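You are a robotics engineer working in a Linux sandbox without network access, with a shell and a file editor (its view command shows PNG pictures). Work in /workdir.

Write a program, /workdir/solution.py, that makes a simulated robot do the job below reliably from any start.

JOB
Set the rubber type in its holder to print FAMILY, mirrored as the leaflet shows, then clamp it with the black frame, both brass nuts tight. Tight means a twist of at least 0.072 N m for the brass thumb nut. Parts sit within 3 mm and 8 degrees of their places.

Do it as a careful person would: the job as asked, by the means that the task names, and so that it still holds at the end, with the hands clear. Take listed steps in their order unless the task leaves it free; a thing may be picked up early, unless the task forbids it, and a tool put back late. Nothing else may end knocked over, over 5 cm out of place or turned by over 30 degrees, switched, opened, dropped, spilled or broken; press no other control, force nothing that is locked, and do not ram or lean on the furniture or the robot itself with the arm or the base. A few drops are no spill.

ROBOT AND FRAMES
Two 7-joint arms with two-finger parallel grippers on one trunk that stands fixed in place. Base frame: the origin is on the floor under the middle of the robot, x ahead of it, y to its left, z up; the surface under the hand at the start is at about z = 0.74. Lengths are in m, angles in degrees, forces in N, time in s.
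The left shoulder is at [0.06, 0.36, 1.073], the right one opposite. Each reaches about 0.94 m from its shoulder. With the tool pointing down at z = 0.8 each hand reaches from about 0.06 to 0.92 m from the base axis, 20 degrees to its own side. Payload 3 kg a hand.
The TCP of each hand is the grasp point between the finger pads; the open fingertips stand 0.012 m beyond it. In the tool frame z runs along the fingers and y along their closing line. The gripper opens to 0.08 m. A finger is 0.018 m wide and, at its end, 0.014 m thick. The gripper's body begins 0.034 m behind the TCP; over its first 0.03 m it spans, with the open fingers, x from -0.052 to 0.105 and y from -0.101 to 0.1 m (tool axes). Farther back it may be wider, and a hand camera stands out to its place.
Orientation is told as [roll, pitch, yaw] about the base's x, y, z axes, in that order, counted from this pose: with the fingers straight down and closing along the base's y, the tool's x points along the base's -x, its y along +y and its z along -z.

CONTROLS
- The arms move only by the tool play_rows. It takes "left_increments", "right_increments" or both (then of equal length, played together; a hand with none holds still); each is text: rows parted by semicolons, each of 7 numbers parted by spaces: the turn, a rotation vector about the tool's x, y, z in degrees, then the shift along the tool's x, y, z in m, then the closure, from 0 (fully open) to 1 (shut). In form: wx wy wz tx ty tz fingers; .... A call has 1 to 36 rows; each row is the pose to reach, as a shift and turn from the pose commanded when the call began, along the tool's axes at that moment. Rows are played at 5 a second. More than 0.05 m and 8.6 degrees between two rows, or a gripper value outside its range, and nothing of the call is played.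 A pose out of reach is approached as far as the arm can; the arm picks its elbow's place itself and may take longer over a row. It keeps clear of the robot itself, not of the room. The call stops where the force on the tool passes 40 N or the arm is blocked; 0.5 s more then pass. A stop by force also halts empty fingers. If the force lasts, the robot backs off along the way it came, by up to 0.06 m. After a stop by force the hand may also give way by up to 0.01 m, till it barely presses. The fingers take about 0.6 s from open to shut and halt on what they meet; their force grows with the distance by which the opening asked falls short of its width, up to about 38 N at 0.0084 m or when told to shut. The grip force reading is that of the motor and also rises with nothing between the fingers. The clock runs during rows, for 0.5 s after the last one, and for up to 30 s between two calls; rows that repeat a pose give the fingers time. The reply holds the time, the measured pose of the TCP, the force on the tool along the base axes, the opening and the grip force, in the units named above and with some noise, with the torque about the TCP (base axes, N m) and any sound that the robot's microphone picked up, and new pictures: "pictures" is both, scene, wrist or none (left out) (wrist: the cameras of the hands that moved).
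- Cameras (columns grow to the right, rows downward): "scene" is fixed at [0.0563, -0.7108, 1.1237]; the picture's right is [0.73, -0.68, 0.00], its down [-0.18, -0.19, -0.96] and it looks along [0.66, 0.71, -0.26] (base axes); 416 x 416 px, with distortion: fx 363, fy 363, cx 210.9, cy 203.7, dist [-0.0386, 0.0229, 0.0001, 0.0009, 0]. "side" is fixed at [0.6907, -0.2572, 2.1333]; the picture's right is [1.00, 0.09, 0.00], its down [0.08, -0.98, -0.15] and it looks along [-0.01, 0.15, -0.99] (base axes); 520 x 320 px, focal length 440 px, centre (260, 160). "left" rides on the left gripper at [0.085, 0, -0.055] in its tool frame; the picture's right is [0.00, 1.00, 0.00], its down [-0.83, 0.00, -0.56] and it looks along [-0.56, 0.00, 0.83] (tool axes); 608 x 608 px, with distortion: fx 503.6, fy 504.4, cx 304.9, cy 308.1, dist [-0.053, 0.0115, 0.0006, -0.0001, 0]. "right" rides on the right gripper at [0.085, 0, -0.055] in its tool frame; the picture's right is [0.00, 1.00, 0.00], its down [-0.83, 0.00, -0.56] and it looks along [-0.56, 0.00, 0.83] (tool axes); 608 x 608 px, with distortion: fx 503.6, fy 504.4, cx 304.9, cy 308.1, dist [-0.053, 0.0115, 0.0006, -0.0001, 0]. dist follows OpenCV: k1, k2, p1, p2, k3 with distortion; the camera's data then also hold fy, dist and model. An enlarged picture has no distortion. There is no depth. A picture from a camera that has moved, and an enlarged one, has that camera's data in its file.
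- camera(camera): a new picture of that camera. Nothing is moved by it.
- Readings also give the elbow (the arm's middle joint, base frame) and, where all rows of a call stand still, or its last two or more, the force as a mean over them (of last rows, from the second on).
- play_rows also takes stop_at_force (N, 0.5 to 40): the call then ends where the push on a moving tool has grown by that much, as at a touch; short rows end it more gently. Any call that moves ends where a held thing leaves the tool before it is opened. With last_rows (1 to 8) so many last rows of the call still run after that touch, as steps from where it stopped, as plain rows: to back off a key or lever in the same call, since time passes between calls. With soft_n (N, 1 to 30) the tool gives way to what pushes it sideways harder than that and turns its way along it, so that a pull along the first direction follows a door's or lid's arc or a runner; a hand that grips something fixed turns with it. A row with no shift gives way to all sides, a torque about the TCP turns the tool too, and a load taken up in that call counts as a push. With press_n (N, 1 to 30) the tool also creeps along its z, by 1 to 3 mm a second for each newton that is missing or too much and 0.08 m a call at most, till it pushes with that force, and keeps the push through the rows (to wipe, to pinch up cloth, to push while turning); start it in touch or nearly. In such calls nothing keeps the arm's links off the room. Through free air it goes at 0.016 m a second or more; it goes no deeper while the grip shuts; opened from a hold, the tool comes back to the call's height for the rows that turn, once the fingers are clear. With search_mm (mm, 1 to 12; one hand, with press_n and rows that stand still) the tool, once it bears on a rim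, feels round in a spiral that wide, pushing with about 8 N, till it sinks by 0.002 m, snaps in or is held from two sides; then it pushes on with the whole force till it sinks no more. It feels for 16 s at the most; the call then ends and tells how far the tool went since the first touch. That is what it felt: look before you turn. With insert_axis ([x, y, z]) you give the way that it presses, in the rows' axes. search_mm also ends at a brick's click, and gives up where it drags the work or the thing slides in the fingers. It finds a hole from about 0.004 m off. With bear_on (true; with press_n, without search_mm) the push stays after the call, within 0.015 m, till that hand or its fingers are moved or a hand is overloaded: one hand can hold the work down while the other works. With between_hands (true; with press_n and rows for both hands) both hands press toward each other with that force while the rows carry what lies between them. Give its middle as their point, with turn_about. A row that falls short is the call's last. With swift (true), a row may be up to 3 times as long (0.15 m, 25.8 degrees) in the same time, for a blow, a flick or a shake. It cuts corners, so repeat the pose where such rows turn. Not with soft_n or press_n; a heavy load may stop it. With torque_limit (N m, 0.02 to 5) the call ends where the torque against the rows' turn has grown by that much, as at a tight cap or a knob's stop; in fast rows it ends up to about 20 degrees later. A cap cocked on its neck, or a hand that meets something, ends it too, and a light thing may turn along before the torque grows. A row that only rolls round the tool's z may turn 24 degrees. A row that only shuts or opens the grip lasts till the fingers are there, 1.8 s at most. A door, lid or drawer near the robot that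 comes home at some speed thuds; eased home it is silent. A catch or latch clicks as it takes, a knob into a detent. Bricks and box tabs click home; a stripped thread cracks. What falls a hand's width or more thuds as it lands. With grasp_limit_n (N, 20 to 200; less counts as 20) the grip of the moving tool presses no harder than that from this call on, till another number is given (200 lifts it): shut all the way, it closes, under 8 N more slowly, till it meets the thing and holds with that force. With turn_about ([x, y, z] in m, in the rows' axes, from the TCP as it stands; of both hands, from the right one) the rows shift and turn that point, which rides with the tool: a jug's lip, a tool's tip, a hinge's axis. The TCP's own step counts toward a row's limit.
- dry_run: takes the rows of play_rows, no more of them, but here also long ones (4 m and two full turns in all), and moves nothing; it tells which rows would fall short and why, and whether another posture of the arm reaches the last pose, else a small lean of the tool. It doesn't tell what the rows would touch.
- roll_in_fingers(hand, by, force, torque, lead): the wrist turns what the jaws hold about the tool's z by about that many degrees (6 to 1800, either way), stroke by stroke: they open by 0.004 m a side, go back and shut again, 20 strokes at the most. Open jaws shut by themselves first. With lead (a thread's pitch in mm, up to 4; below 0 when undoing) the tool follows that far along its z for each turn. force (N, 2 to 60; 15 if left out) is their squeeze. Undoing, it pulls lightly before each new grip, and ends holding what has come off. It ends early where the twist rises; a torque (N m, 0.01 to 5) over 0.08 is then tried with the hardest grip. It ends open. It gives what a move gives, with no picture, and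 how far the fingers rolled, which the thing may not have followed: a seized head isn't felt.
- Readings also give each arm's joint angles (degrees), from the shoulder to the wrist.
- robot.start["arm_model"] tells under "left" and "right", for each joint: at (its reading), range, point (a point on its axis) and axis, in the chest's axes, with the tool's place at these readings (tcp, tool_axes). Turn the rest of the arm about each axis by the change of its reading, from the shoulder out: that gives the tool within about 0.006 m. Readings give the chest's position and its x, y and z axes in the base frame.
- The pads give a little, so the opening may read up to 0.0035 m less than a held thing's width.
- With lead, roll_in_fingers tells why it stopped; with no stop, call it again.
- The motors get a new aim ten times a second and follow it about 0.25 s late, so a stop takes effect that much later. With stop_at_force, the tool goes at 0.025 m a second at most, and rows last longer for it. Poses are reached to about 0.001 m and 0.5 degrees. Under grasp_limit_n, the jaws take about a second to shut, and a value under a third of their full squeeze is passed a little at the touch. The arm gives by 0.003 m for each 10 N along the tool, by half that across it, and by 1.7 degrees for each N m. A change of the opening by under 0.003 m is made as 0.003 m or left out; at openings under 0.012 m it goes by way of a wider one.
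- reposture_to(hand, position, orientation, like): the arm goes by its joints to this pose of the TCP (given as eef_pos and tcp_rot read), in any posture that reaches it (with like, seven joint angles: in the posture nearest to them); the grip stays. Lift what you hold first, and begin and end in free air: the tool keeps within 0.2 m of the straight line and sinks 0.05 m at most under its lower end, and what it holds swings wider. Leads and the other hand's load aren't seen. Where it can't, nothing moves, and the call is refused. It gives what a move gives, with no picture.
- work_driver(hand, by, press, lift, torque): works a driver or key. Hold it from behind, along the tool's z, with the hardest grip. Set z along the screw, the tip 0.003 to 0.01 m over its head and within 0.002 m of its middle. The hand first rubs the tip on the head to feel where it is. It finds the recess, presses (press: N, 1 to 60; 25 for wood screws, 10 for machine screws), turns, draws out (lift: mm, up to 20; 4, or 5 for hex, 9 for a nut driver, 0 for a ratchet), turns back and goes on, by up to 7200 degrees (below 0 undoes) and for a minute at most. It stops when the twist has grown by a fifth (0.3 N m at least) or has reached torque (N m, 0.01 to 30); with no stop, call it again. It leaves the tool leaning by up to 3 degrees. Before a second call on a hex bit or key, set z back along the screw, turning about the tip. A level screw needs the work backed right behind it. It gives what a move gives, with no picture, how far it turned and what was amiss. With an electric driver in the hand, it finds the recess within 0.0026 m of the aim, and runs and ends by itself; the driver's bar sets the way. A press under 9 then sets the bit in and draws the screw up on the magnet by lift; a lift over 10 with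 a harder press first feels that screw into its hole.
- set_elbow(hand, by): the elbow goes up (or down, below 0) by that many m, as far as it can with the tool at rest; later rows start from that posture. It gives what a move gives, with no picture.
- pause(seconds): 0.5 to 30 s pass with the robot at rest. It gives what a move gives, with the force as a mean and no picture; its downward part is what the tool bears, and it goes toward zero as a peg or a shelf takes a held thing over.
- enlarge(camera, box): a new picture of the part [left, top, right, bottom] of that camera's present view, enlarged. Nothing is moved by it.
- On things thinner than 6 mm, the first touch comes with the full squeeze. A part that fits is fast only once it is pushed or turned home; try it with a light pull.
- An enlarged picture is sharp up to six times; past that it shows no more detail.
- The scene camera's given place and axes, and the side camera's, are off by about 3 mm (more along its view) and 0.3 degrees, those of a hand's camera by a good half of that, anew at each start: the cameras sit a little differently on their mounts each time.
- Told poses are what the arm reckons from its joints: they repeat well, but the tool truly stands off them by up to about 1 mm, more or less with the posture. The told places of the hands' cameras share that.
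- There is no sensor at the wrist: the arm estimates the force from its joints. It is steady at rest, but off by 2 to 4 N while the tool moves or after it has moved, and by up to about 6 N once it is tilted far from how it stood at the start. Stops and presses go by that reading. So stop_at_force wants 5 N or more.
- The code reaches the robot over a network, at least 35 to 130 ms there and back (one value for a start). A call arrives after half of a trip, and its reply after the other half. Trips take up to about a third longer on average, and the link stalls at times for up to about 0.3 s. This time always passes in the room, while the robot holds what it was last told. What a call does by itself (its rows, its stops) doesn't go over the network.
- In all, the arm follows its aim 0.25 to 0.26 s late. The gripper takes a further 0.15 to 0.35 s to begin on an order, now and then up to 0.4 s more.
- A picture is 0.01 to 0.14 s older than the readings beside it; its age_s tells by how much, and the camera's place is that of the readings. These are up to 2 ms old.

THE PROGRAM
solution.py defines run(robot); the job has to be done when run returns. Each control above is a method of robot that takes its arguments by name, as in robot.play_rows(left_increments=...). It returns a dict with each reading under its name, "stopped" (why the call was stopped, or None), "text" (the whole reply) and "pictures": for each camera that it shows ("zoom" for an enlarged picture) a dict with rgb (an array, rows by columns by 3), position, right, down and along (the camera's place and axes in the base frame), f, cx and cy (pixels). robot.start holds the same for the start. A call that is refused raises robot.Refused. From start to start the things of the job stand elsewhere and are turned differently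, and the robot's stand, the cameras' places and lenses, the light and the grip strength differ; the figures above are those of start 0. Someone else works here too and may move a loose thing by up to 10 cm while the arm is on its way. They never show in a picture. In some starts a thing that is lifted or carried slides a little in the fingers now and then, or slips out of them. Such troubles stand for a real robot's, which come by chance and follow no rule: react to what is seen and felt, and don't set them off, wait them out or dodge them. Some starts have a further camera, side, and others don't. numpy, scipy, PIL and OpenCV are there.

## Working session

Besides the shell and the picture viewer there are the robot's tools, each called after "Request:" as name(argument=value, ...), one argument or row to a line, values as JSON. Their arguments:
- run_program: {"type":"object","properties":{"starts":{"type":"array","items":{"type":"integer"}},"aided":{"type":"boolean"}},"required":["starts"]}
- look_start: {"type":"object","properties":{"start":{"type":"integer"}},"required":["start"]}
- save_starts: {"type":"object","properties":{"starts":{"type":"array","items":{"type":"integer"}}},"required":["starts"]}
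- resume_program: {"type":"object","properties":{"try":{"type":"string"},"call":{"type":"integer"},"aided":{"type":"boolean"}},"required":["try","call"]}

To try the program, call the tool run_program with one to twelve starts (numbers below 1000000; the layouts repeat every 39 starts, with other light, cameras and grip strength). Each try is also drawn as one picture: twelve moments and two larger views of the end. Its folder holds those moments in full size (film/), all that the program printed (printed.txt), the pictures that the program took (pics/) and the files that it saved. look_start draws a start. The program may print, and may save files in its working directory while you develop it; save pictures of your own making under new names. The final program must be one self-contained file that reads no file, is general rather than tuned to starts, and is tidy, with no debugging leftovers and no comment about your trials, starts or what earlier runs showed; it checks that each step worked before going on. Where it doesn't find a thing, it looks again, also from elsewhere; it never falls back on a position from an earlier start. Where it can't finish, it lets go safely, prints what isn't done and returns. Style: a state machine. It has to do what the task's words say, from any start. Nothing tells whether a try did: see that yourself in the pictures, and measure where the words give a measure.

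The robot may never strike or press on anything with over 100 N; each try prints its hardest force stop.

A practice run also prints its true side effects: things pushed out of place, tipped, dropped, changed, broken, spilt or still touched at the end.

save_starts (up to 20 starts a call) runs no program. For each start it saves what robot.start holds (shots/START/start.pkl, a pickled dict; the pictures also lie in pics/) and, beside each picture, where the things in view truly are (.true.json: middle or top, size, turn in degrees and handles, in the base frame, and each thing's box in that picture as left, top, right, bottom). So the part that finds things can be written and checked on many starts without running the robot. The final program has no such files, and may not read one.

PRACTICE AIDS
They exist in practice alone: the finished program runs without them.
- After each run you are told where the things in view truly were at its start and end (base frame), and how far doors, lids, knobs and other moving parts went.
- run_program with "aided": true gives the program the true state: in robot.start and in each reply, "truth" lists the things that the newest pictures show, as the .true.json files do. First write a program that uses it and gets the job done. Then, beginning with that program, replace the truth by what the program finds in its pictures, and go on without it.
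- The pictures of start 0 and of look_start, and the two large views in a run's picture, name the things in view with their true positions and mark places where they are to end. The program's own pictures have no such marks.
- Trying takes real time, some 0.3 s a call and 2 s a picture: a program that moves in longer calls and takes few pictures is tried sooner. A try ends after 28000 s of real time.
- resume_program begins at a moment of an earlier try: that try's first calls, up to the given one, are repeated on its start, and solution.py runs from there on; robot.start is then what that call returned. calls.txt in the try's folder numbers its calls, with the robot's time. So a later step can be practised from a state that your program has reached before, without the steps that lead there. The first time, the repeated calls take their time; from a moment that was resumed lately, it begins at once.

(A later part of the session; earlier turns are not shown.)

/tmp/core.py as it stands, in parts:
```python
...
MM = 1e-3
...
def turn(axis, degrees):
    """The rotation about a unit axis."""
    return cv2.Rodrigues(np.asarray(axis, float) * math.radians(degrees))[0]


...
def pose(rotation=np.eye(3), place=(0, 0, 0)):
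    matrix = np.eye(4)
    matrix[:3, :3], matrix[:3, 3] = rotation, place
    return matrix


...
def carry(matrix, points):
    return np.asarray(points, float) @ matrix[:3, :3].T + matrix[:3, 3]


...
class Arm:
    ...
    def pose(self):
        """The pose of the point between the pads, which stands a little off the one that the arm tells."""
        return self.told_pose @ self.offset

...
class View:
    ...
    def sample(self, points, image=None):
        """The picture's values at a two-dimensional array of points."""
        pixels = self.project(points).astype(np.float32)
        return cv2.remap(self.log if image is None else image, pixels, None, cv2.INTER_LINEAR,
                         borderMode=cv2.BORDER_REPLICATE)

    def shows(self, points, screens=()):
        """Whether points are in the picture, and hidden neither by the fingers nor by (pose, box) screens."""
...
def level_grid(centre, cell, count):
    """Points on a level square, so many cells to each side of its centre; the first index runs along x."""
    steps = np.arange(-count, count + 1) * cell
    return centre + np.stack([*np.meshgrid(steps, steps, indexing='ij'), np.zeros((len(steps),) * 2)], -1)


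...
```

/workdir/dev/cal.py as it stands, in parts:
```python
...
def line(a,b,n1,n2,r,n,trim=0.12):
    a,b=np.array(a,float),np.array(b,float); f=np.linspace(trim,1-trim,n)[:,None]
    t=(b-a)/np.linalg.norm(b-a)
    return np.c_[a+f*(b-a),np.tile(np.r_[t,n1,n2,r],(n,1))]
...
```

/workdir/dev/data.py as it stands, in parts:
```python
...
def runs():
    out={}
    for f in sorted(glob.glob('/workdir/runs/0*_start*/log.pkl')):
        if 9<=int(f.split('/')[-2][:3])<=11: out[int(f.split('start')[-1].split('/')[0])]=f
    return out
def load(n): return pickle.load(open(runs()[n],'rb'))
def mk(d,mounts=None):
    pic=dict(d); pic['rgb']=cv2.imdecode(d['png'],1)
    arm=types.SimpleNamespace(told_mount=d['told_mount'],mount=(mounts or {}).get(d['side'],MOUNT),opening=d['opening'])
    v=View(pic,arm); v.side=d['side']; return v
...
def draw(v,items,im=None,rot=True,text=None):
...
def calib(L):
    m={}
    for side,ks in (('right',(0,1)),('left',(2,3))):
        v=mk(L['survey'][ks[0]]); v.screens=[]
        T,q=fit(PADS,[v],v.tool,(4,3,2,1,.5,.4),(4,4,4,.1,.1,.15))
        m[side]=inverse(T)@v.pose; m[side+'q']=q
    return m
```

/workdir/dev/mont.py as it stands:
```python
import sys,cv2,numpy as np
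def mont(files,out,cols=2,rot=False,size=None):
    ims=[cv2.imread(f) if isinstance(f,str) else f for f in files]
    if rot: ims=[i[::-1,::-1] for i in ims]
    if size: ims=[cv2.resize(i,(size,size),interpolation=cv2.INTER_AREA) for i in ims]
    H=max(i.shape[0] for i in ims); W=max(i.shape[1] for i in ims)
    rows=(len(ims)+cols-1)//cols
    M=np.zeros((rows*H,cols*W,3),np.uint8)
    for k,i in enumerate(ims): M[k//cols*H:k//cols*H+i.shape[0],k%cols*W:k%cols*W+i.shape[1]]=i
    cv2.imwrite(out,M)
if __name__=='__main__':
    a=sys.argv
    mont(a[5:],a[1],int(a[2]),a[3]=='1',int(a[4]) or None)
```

```bash
cd /workdir; cat dev/data.py dev/collect.py dev/t_part4.py dev/t_nut.py; head -60 tab.txt
```

```text
import sys,pickle,glob,cv2,numpy as np,time,types
sys.path.insert(0,'/workdir/dev')
from mont import mont
src=''.join(open(f).read() for f in sorted(glob.glob('/workdir/src/[a-z]_*.py')))
open('/tmp/core.py','w').write(src); sys.path.insert(0,'/tmp')
import core
from core import *
def runs():
    out={}
    for f in sorted(glob.glob('/workdir/runs/0*_start*/log.pkl')):
        if 9<=int(f.split('/')[-2][:3])<=11: out[int(f.split('start')[-1].split('/')[0])]=f
    return out
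def load(n): return pickle.load(open(runs()[n],'rb'))
def mk(d,mounts=None):
    pic=dict(d); pic['rgb']=cv2.imdecode(d['png'],1)
    arm=types.SimpleNamespace(told_mount=d['told_mount'],mount=(mounts or {}).get(d['side'],MOUNT),opening=d['opening'])
    v=View(pic,arm); v.side=d['side']; return v
def img(v): return np.clip(np.exp(v.log)-12,0,255).astype(np.uint8)[...,::-1].copy()
def draw(v,items,im=None,rot=True,text=None):
    im=img(v) if im is None else im
    for shape,T,col in items:
        P,_,w=v.outline(shape,T)
        for u in v.project(P):
            if abs(u).max()<5000: cv2.circle(im,tuple((u*16).astype(int)),24,col,-1,cv2.LINE_AA,4)
    if rot: im=im[::-1,::-1].copy()
    if text: cv2.putText(im,text,(5,30),0,0.9,(255,255,0),2)
    return im
def calib(L):
    m={}
    for side,ks in (('right',(0,1)),('left',(2,3))):
        v=mk(L['survey'][ks[0]]); v.screens=[]
        T,q=fit(PADS,[v],v.tool,(4,3,2,1,.5,.4),(4,4,4,.1,.1,.15))
        m[side]=inverse(T)@v.pose; m[side+'q']=q
    return m

class View:
    def __init__(s,pic,arm):
        s.d={k:v for k,v in pic.items() if k!='rgb'}
        s.d['png']=cv2.imencode('.png',pic['rgb'])[1]
        s.d.update(side=arm.side,opening=arm.opening,tool=arm.pose,told_mount=arm.told_mount,joints=arm.reply[arm.side+'_joint angles'])
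import pickle,time
def run(robot):
    rng=np.random.default_rng(1)
    arms={s:Arm(robot,s) for s in ('left','right')}
    truth={}
    def upd(rep):
        for t in rep.get('truth',[]):
            truth.setdefault((t['name'],round(t['centre'][0],2),round(t['centre'][1],2)),t)
    upd(robot.start)
    log={}
    def mv(a,T):
        st=a.move(T,rest=2)
        g=gap(a.pose,T)
        q=a.chain.solve([T])[0][0]
        if st or g[0]>0.003 or g[1]>1.5: print('OFF',a.side,st,g,a.reply['text'][:200])
        log.setdefault('ik',[]).append((a.side,T,q,a.reply[a.side+'_joint angles']))
    def park(a): mv(a,pose(hand_turn(0),[0.38,0.42*a.sign,1.02]))
    park(arms['left'])
    a=arms['right']
    mv(a,looking_at(np.array([0.66,-0.05,0.75]),0.48,0,22)); log['first']=a.view().d
    H=[np.array(t['centre']) for t in truth.values() if 'holder' in t['name']][0]
    for side in ('right','left'):
        a=arms[side]
        for yaw,pitch,dy in ((0,16,0.19),(-35*a.sign,10,0.17)):
            mv(a,looking_at(H+[0.04,dy*a.sign,-0.01],0.42,yaw,pitch))
            r=robot.camera(camera=side); upd(r)
            log.setdefault('survey',[]).append(View(r['pictures'][side],a).d)
        for yaw in (-40,40):
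            if side=='right':
                mv(a,looking_at(H+[0.05,0,0],0.30,yaw,8)); log.setdefault('holder',[]).append(a.view().d)
        for t in list(truth.values()):
            n=t['name']
            if not (('type ' in n and len(n)==13) or 'nut' in n): continue
            c=np.array(t['centre'])
            if (c[1]>0)!=(side=='left'): continue
            if any(np.linalg.norm(c-e['truth']['centre'])<0.01 for e in log.get('parts',[])): continue
            P=c+rng.uniform(-1,1,3)*[0.008,0.008,0]; P[2]=0.76
            vs=[]
            for yaw in (-35,35):
                for D in (0.2,0.25,0.3,0.35):
                    T=looking_at(P,D,yaw)
                    if a.chain.ease([T])[0]>8: break
                mv(a,T); vs.append(a.view(P,0.09).d)
            log.setdefault('parts',[]).append(dict(truth=t,P=P,views=vs))
        park(a)
    log['truth']=list(truth.values())
    pickle.dump(log,open('log.pkl','wb'))
    print('parts',len(log['parts']),a.reply['t'])
from data import *
res=pickle.load(open('/tmp/blk.pkl','rb'))
last=None; st={}
for n,ip,l,T,q in res:
    if n!=last: L=load(n); m=calib(L); last=n
    vs=[mk(d,m) for d in L['parts'][ip]['views']]
    for sub in (vs,vs[:1],vs[1:]):
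        l2,T2=read_letter(sub,T)
        st.setdefault((l,len(sub)),[]).append(core.DBG)
        if l2!=l or gap(T,T2)[1]>1: print(n,l,l2,len(sub),core.DBG,gap(T,T2))
for k in sorted(st): a=np.array(st[k]); print(k,np.sort(a[:,0])[-4:].round(),np.median(a,0).round(),np.sort(a[:,1]-a[:,0])[:4].round())
from data import *
ims=[]
for n in runs():
    L=load(n); m=calib(L)
    for p in L['parts']:
        tr=p['truth']
        if 'nut' not in tr['name']: continue
        vs=[mk(d,m) for d in p['views']]
        t=time.time()
        c=sweep(PLAIN_NUT,vs,NUT_TURNS,p['P']+[0,0,-0.008],0.012,1.0*MM,np.arange(-9,9.1,3)*MM,keep=8)
        R=[fit(PLAIN_NUT,vs,T,doubt=(20,20,20,40,40,1)) for T in c]
        T,q=max(R,key=lambda e:e[1])
        err=(carry(T,NUT.middle)-tr['centre'])*1000
        F=pose(place=NUT.middle)@pose(turn(X,180))@pose(place=-NUT.middle)
        out=[]
        for U in (T,T@F):
            for rad in (6.8,8.6,5):
                S=Shape(circle(rad,10.9,1,flush=True,count=40),NUT.solids)
                a=[]
                for v in vs:
                    if unit(v.eye-U[:3,3])@U[:3,2]<0.3: continue
                    V,_=fit(PLAIN_NUT,[v],U,(.7,.5),(1,1,1,.2,.2,.2))
                    P,al,w=v.outline(S,V); ac,off,s,px=v.edges_near(P,al,0.5*MM); a.append(s)
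                out.append(round(float(np.mean(np.concatenate(a))),2) if a else None)
        print(n,f'q{q:.2f}',[round(float(r[1]),2) for r in R[:4]],err.round(1),f"tilt {angle(T[:3,2],Z):.1f}/{tr['tilt']}",out,round(time.time()-t,1))
        if tr['tilt'] or q<0.7: ims+=[draw(v,[(NUT,T,(0,255,0))],text=f'{n}')[150:450,150:450] for v in vs]
mont(ims[:24],'/tmp/m.png',6)
== 0 [0.5512, 0.2756, 1.0496] [0.6526, -0.1955, 0.9896] [0.0, 0.0, 0.0] [0.0, 0.0, 0.0] ['scene', 'right', 'left', 'side'] [0.0001, -0.0001, 1.0729]
    rubber type f [0.784, 0.125, 0.765] [0.022, 0.032, 0.031] 15.0 0 [0.749, 0.78]
    rubber type a [0.774, -0.395, 0.761] [0.022, 0.032, 0.031] 35.0 18 [0.74, 0.781]
    rubber type m [0.805, 0.264, 0.756] [0.022, 0.032, 0.031] 94.0 0 [0.74, 0.771]
    rubber type i [0.752, -0.287, 0.765] [0.022, 0.032, 0.031] 57.0 0 [0.749, 0.78]
    rubber type l [0.623, 0.18, 0.765] [0.022, 0.032, 0.031] -87.0 0 [0.749, 0.78]
    rubber type y [0.829, -0.291, 0.761] [0.022, 0.032, 0.031] 72.0 26 [0.74, 0.782]
    black clamp frame [0.787, -0.05, 0.753] [0.252, 0.046, 0.008] -99.0 0 [0.749, 0.757]
    brass thumb nut [0.68, 0.13, 0.754] [0.022, 0.022, 0.011] -90.0 0 [0.749, 0.76]
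    brass thumb nut [0.605, -0.319, 0.754] [0.022, 0.022, 0.011] 3.0 0 [0.749, 0.76]
    metal type holder [0.665, -0.07, 0.764] [0.256, 0.056, 0.031] -90.0 0 [0.749, 0.78]
    rubber type board [0.69, -0.07, 0.748] [0.62, 0.25, 0.016] -90.0 0 [0.74, 0.756]
    word stamp leaflet [0.947, -0.034, 0.873] [0.42, 0.193, 0.265] -91.0 0 [0.74, 1.005]
    foam sticker f [0.64, -0.573, 0.754] [0.029, 0.04, 0.007] -90.0 0 [0.751, 0.758]
== 1 [0.52, 0.3316, 1.0595] [0.5545, -0.1119, 1.0661] [0.0, 0.0, 0.1] [0.0, 0.0, 0.1] ['scene', 'right', 'left', 'side'] [0.0001, 0.0, 1.0729]
    rubber type f [0.757, 0.251, 0.765] [0.022, 0.032, 0.031] 174.0 0 [0.749, 0.78]
    rubber type a [0.584, -0.233, 0.765] [0.022, 0.032, 0.031] 70.0 0 [0.749, 0.78]
    rubber type m [0.533, 0.234, 0.765] [0.022, 0.032, 0.031] -3.0 0 [0.749, 0.78]
    rubber type i [0.798, 0.12, 0.751] [0.022, 0.032, 0.031] -18.0 90 [0.74, 0.762]
    rubber type l [0.584, 0.26, 0.765] [0.022, 0.032, 0.031] -135.0 0 [0.749, 0.78]
    rubber type y [0.801, 0.081, 0.751] [0.022, 0.032, 0.031] -3.0 90 [0.74, 0.762]
    black clamp frame [0.72, 0.03, 0.753] [0.252, 0.046, 0.008] -90.0 0 [0.749, 0.757]
    brass thumb nut [0.792, 0.18, 0.745] [0.022, 0.022, 0.011] 20.0 0 [0.74, 0.751]
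    brass thumb nut [0.679, -0.208, 0.754] [0.022, 0.022, 0.011] -155.0 0 [0.749, 0.76]
    metal type holder [0.615, 0.03, 0.764] [0.256, 0.056, 0.031] -90.0 0 [0.749, 0.78]
    rubber type board [0.64, 0.03, 0.748] [0.62, 0.25, 0.016] -90.0 0 [0.74, 0.756]
== 2 [0.4829, 0.3022, 1.0437] [0.6769, -0.1616, 0.9882] [0.0, 0.0, 0.0] [0.0, 0.0, 0.0] ['scene', 'right', 'left', 'side'] [-0.0001, -0.0001, 1.073]
    rubber type f [0.784, 0.164, 0.756] [0.022, 0.032, 0.031] -166.0 0 [0.74, 0.771]
    rubber type a [0.593, -0.236, 0.765] [0.022, 0.032, 0.031] -171.0 0 [0.749, 0.78]
    rubber type m [0.62, 0.317, 0.765] [0.022, 0.032, 0.031] -115.0 0 [0.749, 0.78]
    rubber type i [0.788, -0.135, 0.756] [0.022, 0.032, 0.031] 133.0 0 [0.74, 0.771]
    rubber type l [0.752, 0.358, 0.756] [0.022, 0.032, 0.031] 61.0 0 [0.74, 0.771]
    rubber type y [0.697, -0.143, 0.765] [0.022, 0.032, 0.031] 41.0 0 [0.749, 0.78]
    black clamp frame [0.705, 0.146, 0.753] [0.252, 0.046, 0.008] 98.0 0 [0.749, 0.757]
    brass thumb nut [0.619, 0.205, 0.754] [0.022, 0.022, 0.011] 32.0 0 [0.749, 0.76]
    brass thumb nut [0.714, -0.227, 0.754] [0.022, 0.022, 0.011] 24.0 0 [0.749, 0.76]
    metal type holder [0.615, 0.03, 0.764] [0.256, 0.056, 0.031] -90.0 0 [0.749, 0.78]
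    rubber type board [0.64, 0.03, 0.748] [0.62, 0.25, 0.016] -90.0 0 [0.74, 0.756]
    word stamp leaflet [0.917, 0.077, 0.873] [0.42, 0.193, 0.265] -90.0 0 [0.74, 1.005]
    foam sticker p [0.668, -0.473, 0.754] [0.031, 0.04, 0.007] -90.0 0 [0.751, 0.758]
    foam sticker r [0.746, -0.473, 0.754] [0.033, 0.04, 0.007] -90.0 0 [0.751, 0.758]
    foam sticker f [0.59, -0.473, 0.754] [0.029, 0.04, 0.007] -90.0 0 [0.751, 0.758]
    foam sticker c [0.668, -0.539, 0.754] [0.033, 0.04, 0.007] -90.0 0 [0.751, 0.758]
== 3 [0.5601, 0.1905, 1.0075] [0.5557, -0.2872, 0.9887] [0.0, 0.0, 0.1] [0.0, 0.0, 0.1] ['scene', 'right', 'left', 'side'] [-0.0002, 0.0001, 1.073]
    rubber type f [0.787, 0.107, 0.756] [0.022, 0.032, 0.031] 26.0 0 [0.74, 0.771]
    rubber type a [0.541, -0.282, 0.765] [0.022, 0.032, 0.031] -179.0 0 [0.749, 0.78]
    rubber type m [0.697, 0.215, 0.751] [0.022, 0.032, 0.031] 85.0 90 [0.74, 0.762]
    rubber type i [0.787, -0.224, 0.751] [0.022, 0.032, 0.031] -144.0 90 [0.74, 0.762]
    rubber type l [0.598, 0.178, 0.765] [0.022, 0.032, 0.031] -96.0 0 [0.749, 0.78]
    rubber type y [0.705, -0.34, 0.765] [0.022, 0.032, 0.031] -111.0 0 [0.749, 0.78]
    black clamp frame [0.72, -0.12, 0.753] [0.252, 0.046, 0.008] -90.0 0 [0.749, 0.757]
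    brass thumb nut [0.748, 0.031, 0.754] [0.022, 0.022, 0.011] -99.0 0 [0.749, 0.76]
    brass thumb nut [0.776, -0.395, 0.75] [0.022, 0.022, 0.011] 87.0 90 [0.736, 0.765]
    metal type holder [0.615, -0.12, 0.764] [0.256, 0.056, 0.031] -90.0 0 [0.749, 0.78]
    rubber type board [0.64, -0.12, 0.748] [0.62, 0.25, 0.016] -90.0 0 [0.74, 0.756]
    foam sticker f [0.59, -0.623, 0.754] [0.029, 0.04, 0.007] -90.0 0 [0.751, 0.758]
    word stamp leaflet [0.915, -0.12, 0.873] [0.42, 0.193, 0.265] -90.0 0 [0.74, 1.005]
    foam sticker p [0.668, -0.623, 0.754] [0.031, 0.04, 0.007] -90.0 0 [0.751, 0.758]
== 4 [0.5763, 0.2952, 1.0207] [0.5132, -0.1798, 1.0679] [0.0, 0.0, 0.0] [0.0, -0.1, 0.2] ['scene', 'right', 'left', 'side'] [-0.0001, 0.0, 1.073]
    rubber type f [0.733, 0.084, 0.765] [0.022, 0.032, 0.031] 46.0 0 [0.749, 0.78]
```

```bash
cd /workdir; cat dev/t_hold.py dev/t_part3.py dev/show.py dev/mont.py tab2.py; ls start0/pics; ls runs/010_start0
```

```text
from data import *
A=[];B=[];C=[]
for n in runs():
    L=load(n); m=calib(L); v=mk(L['first'],m); H=np.array([t['centre'] for t in L['truth'] if 'holder' in t['name']][0]); H[2]=0.765
    G=pose(turn(Z,-90),H)
    r=fit(HOLDER,[v],G,(5,3,2,1),(10,10,5,1,1,5))
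    vs=[mk(d,m) for d in L['holder']]
    r2=fit(HOLDER,vs,r[0],(4,2,1,.5,.5),(10,10,5,.1,.1,5))
    r3=[fit(HOLDER,[u],r2[0],(2,1,.5,.5),(10,10,5,.1,.1,5)) for u in vs]
    e=lambda r:((r[0][:3,3]-H)*1000)
    A.append(e(r));B.append(e(r2));C+=[e(x) for x in r3]
    print(n,round(m['rightq'],2),e(r).round(1),round(r[1],2),e(r2).round(1),(turn_of(r2[0][:3,:3]@turn(Z,90))).round(2),round(r2[1],2),*[(e(x).round(1),round(float(x[1]),2)) for x in r3])
for a in A,B,C: print(np.mean(a,0).round(2),np.std(a,0).round(2))
from data import *
res=pickle.load(open('/tmp/blk.pkl','rb'))
acc={}; last=None; st={}
for n,ip,l,T,q in res:
    if n!=last: L=load(n); m=calib(L); last=n
    if q<0.86: continue
    for d in L['parts'][ip]['views']:
        v=mk(d,m); U,_=fit(TYPES[l],[v],T,(.7,.5,.5),(.5,.5,.5,.05,.05,.05))
        g=level_grid(np.array([0,0,31*MM]),0.05*MM,260)
        acc.setdefault(l,[]).append(np.exp(v.sample(carry(U,g)))/np.exp(v.log).mean()*110)
        S=TYPES[l]; eye=carry(inverse(U),v.eye)
        for i0 in range(1):
            E=S.edges
            idx=np.arange(len(E)); S2=Shape([np.c_[E[:,:13],idx+1,(idx+1)*(E[:,14]>0)]],S.solids,S.cores)
            P,al,w=S2.outline(eye); ac,off,s,px=v.edges_near(carry(U,P),al@U[:3,:3].T,0.6*MM); ac=ac@U[:3,:3]
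            for k,a,o,ss,p in zip((w-1).round().astype(int),ac,off,s,P):
                e=E[k]; si=unit(eye-p); both=(si@e[6:9]>0)&(si@e[9:12]>0)
                sg=np.sign(a@(e[6:9]+e[9:12]))
                key=(round(e[2]*1000,1) if abs(e[5])<0.5 else ('post',bool(e[2]>0.0065)),'x' if abs(e[9])>.99 else 'y' if abs(e[10])>.99 else 'o',bool(both))
                st.setdefault(key,[]).append((o*sg*1000,ss))
for k in sorted(st,key=str):
    a=np.array(st[k]); print(k,len(a),'med',np.median(a[:,0]).round(2),'mad',np.median(abs(a[:,0]-np.median(a[:,0]))).round(2),'str',a[:,1].mean().round(2))
ims=[]
for l in WORD:
    im=np.clip(np.median(acc[l],0),0,255).astype(np.uint8)[...,::-1].transpose(1,0,2)[::-1].copy()
    cv2.polylines(im,[np.round(np.array(LETTERS[l])*[20,-20]+260).astype(np.int32)],True,(0,255,0),1); ims.append(im)
mont(ims,'/tmp/m.png',3)
import sys,pickle,cv2,numpy as np
sys.path.insert(0,'/workdir/dev')
from mont import mont
L=pickle.load(open(sys.argv[1]+'/log.pkl','rb'))
dec=lambda d: cv2.imdecode(d['png'],1)[::-1,::-1,::-1].copy()
mont([dec(d) for d in [L['first']]+L['survey']+L['holder'][:1]],'/tmp/s.png',3)
mont([dec(d) for p in L['parts'] for d in p['views']],'/tmp/p.png',4,size=400)
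for s,T,q,j in L['ik']: print(s,np.round(q),np.round(j))
import sys,cv2,numpy as np
def mont(files,out,cols=2,rot=False,size=None):
    ims=[cv2.imread(f) if isinstance(f,str) else f for f in files]
    if rot: ims=[i[::-1,::-1] for i in ims]
    if size: ims=[cv2.resize(i,(size,size),interpolation=cv2.INTER_AREA) for i in ims]
    H=max(i.shape[0] for i in ims); W=max(i.shape[1] for i in ims)
    rows=(len(ims)+cols-1)//cols
    M=np.zeros((rows*H,cols*W,3),np.uint8)
    for k,i in enumerate(ims): M[k//cols*H:k//cols*H+i.shape[0],k%cols*W:k%cols*W+i.shape[1]]=i
    cv2.imwrite(out,M)
if __name__=='__main__':
    a=sys.argv
    mont(a[5:],a[1],int(a[2]),a[3]=='1',int(a[4]) or None)
import json,pickle,glob
for i in range(39):
    t=json.load(open(f'shots/{i}/pics/000_scene.true.json'))['things']
    h=[x for x in t if 'holder' in x['name']][0]['centre']
    out=[]
    for x in t:
        if x['tilt']!=0:
            out.append(f"{x['name'].split()[-1]}:t{x['tilt']} y{x['yaw']:.0f} rel({x['centre'][0]-h[0]:.3f},{x['centre'][1]-h[1]:.3f},{x['centre'][2]})")
    print(i,h[:2],len([x for x in t if 'sticker' not in x['name']]),' | '.join(out))
000_left.json
000_left.png
000_right.json
000_right.png
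000_scene.json
000_scene.png
000_side.json
000_side.png
calls.txt
film
film.png
log.pkl
pics
printed.txt
solution.py
```

View /workdir/start0/pics/000_right.png

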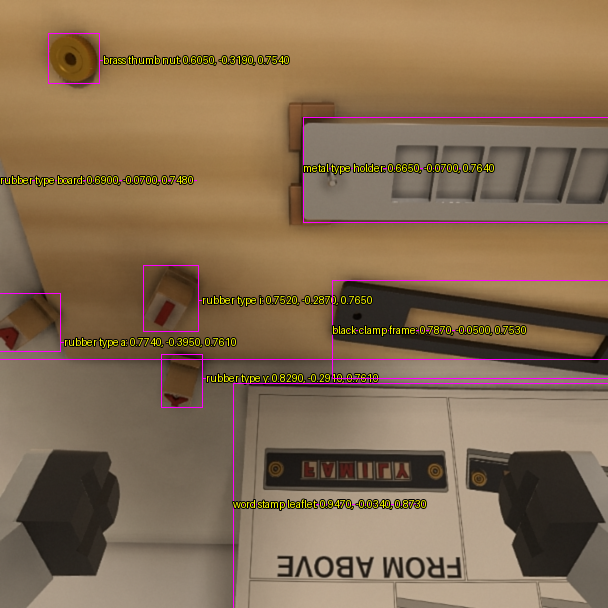

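```bash
cd /workdir/dev; cat > t_ov.py <<'E'
from data import *
ims=[]
for n in (0,5,9,21,22,25):
    L=load(n); v=mk(L['first']); ims.append(draw(v,[],text=str(n)))
    print(n,[(t['name'],t['centre'],t['yaw'],t['size']) for t in L['truth'] if 'leaf' in t['name'] or 'frame' in t['name'] or 'holder' in t['name']])
mont(ims,'/tmp/m.png',3)
E
python t_ov.py
```

```text
0 [('black clamp frame', [0.787, -0.05, 0.753], -99.0, [0.252, 0.046, 0.008]), ('metal type holder', [0.665, -0.07, 0.764], -90.0, [0.256, 0.056, 0.031]), ('word stamp leaflet', [0.947, -0.034, 0.873], -91.0, [0.42, 0.193, 0.265])]
5 [('black clamp frame', [0.77, 0.03, 0.753], -90.0, [0.252, 0.046, 0.008]), ('metal type holder', [0.665, 0.03, 0.764], -90.0, [0.256, 0.056, 0.031]), ('word stamp leaflet', [0.965, 0.03, 0.873], -90.0, [0.42, 0.193, 0.265])]
9 [('black clamp frame', [0.757, -0.071, 0.753], -90.0, [0.252, 0.046, 0.008]), ('metal type holder', [0.615, -0.02, 0.764], -90.0, [0.256, 0.056, 0.031]), ('word stamp leaflet', [0.915, -0.02, 0.873], -90.0, [0.42, 0.193, 0.265])]
21 [('black clamp frame', [0.82, -0.02, 0.753], -90.0, [0.252, 0.046, 0.008]), ('metal type holder', [0.715, -0.02, 0.764], -90.0, [0.256, 0.056, 0.031]), ('word stamp leaflet', [1.02, -0.041, 0.873], -90.0, [0.42, 0.193, 0.265])]
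22 [('black clamp frame', [0.82, -0.02, 0.753], -90.0, [0.252, 0.046, 0.008]), ('metal type holder', [0.715, -0.02, 0.764], -90.0, [0.256, 0.056, 0.031]), ('word stamp leaflet', [1.0, 0.056, 0.873], -87.0, [0.42, 0.193, 0.265])]
25 [('black clamp frame', [0.72, 0.03, 0.753], -90.0, [0.252, 0.046, 0.008]), ('metal type holder', [0.615, 0.03, 0.764], -90.0, [0.256, 0.056, 0.031]), ('word stamp leaflet', [0.915, 0.03, 0.873], -90.0, [0.42, 0.193, 0.265])]
```

View /tmp/m.png

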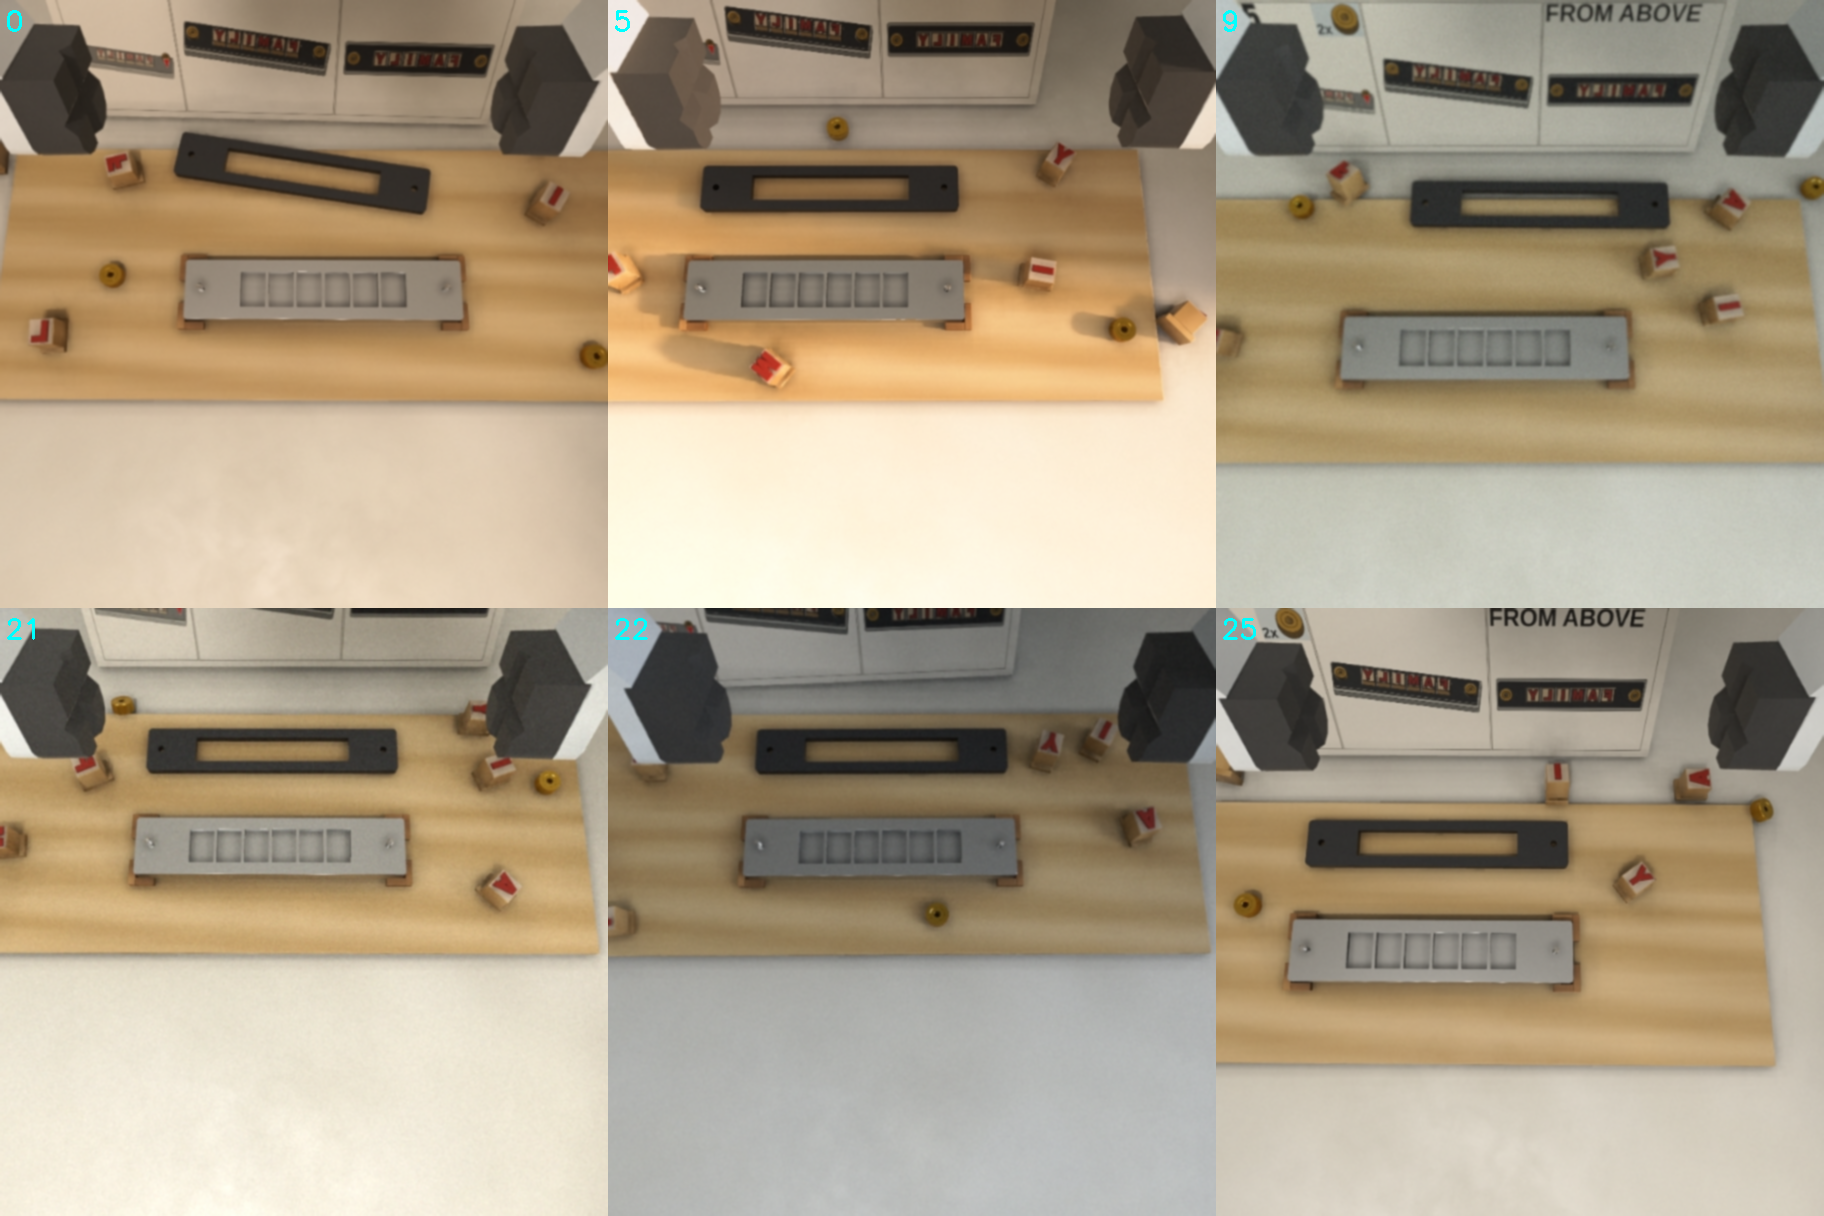

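```bash
cd /workdir/dev; cat > t_lf.py <<'E'
from data import *
ims=[]
for n in runs():
    L=load(n); m=calib(L)
    t=[t for t in L['truth'] if 'leaf' in t['name']][0]
    if t['yaw']!=-90: continue
    c=np.array(t['centre'])
    T=pose(turn(Z,t['yaw']),[c[0],c[1],0.74])@pose(turn(X,60),[0,-0.0955,0.0057])
    g=carry(T,level_grid(np.array([0,0.1,0]),0.4*MM,600)[:,300:900].transpose(1,0,2))
    for d in [L['first']]+L['survey']:
        v=mk(d,m); s=v.sample(g); ok=v.shows(g)
        if ok.mean()<0.1: continue
        s=s-np.median(s[ok],0); s[~ok]=np.nan; ims.append(s.astype(np.float16))
M=np.nanmedian(np.array(ims),0).astype(np.float32)
im=np.clip(np.nan_to_num((M*2.2+1)*190),0,255).astype(np.uint8)[::-1,:,::-1].copy()
for x in range(-240,241,20):
    cv2.line(im,(int(600+x*2.5),590),(int(600+x*2.5),599),(255,0,0)); cv2.putText(im,str(x),(int(590+x*2.5),585),0,0.35,(255,0,0))
for y in range(0,220,20):
    r=int(599-(y+20)*2.5); cv2.line(im,(0,r),(10,r),(255,0,0)); cv2.putText(im,str(y),(12,r),0,0.35,(255,0,0))
cv2.imwrite('/tmp/m.png',im)
G=M.mean(2)
def ext(p,o):
    return [(round(i*0.4+o,1),round(float(p[i]),2)) for i in range(2,len(p)-2) if p[i]==np.nanmin(p[max(0,i-6):i+7]) and np.nanmean(p[max(0,i-10):i+11])-p[i]>0.02]
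print(ext(np.nanmean(G[100:130],0),-240)); print(ext(np.nanmean(G[:,790:1050],1),-20))
for p,o in ((np.nanmean(G[200:260],0),-240),(np.nanmean(G[:,830:860],1),-20)):
    print([round(i*0.4+o,1) for i in range(len(p)-1) if (p[i]<-0.5)!=(p[i+1]<-0.5)])
E
python t_lf.py 2>&1 | grep -v Warn
```

```text
  M=np.nanmedian(np.array(ims),0).astype(np.float32)
  print(ext(np.nanmean(G[100:130],0),-240)); print(ext(np.nanmean(G[:,790:1050],1),-20))
  return [(round(i*0.4+o,1),round(float(p[i]),2)) for i in range(2,len(p)-2) if p[i]==np.nanmin(p[max(0,i-6):i+7]) and np.nanmean(p[max(0,i-10):i+11])-p[i]>0.02]
  for p,o in ((np.nanmean(G[200:260],0),-240),(np.nanmean(G[:,830:860],1),-20)):
[(-214.8, -0.58), (-201.2, -0.07), (-101.6, -0.01), (50.4, 0.01), (199.6, -0.05), (213.2, -0.35)]
[(-4.8, -0.23), (53.2, -1.22), (71.6, -1.21), (127.2, -0.41), (132.8, -0.41)]
[-91.6, 38.8, 58.0, 100.0, 102.8, 113.2, 114.8, 192.4]
[50.0, 76.0, 125.6, 133.2]
```

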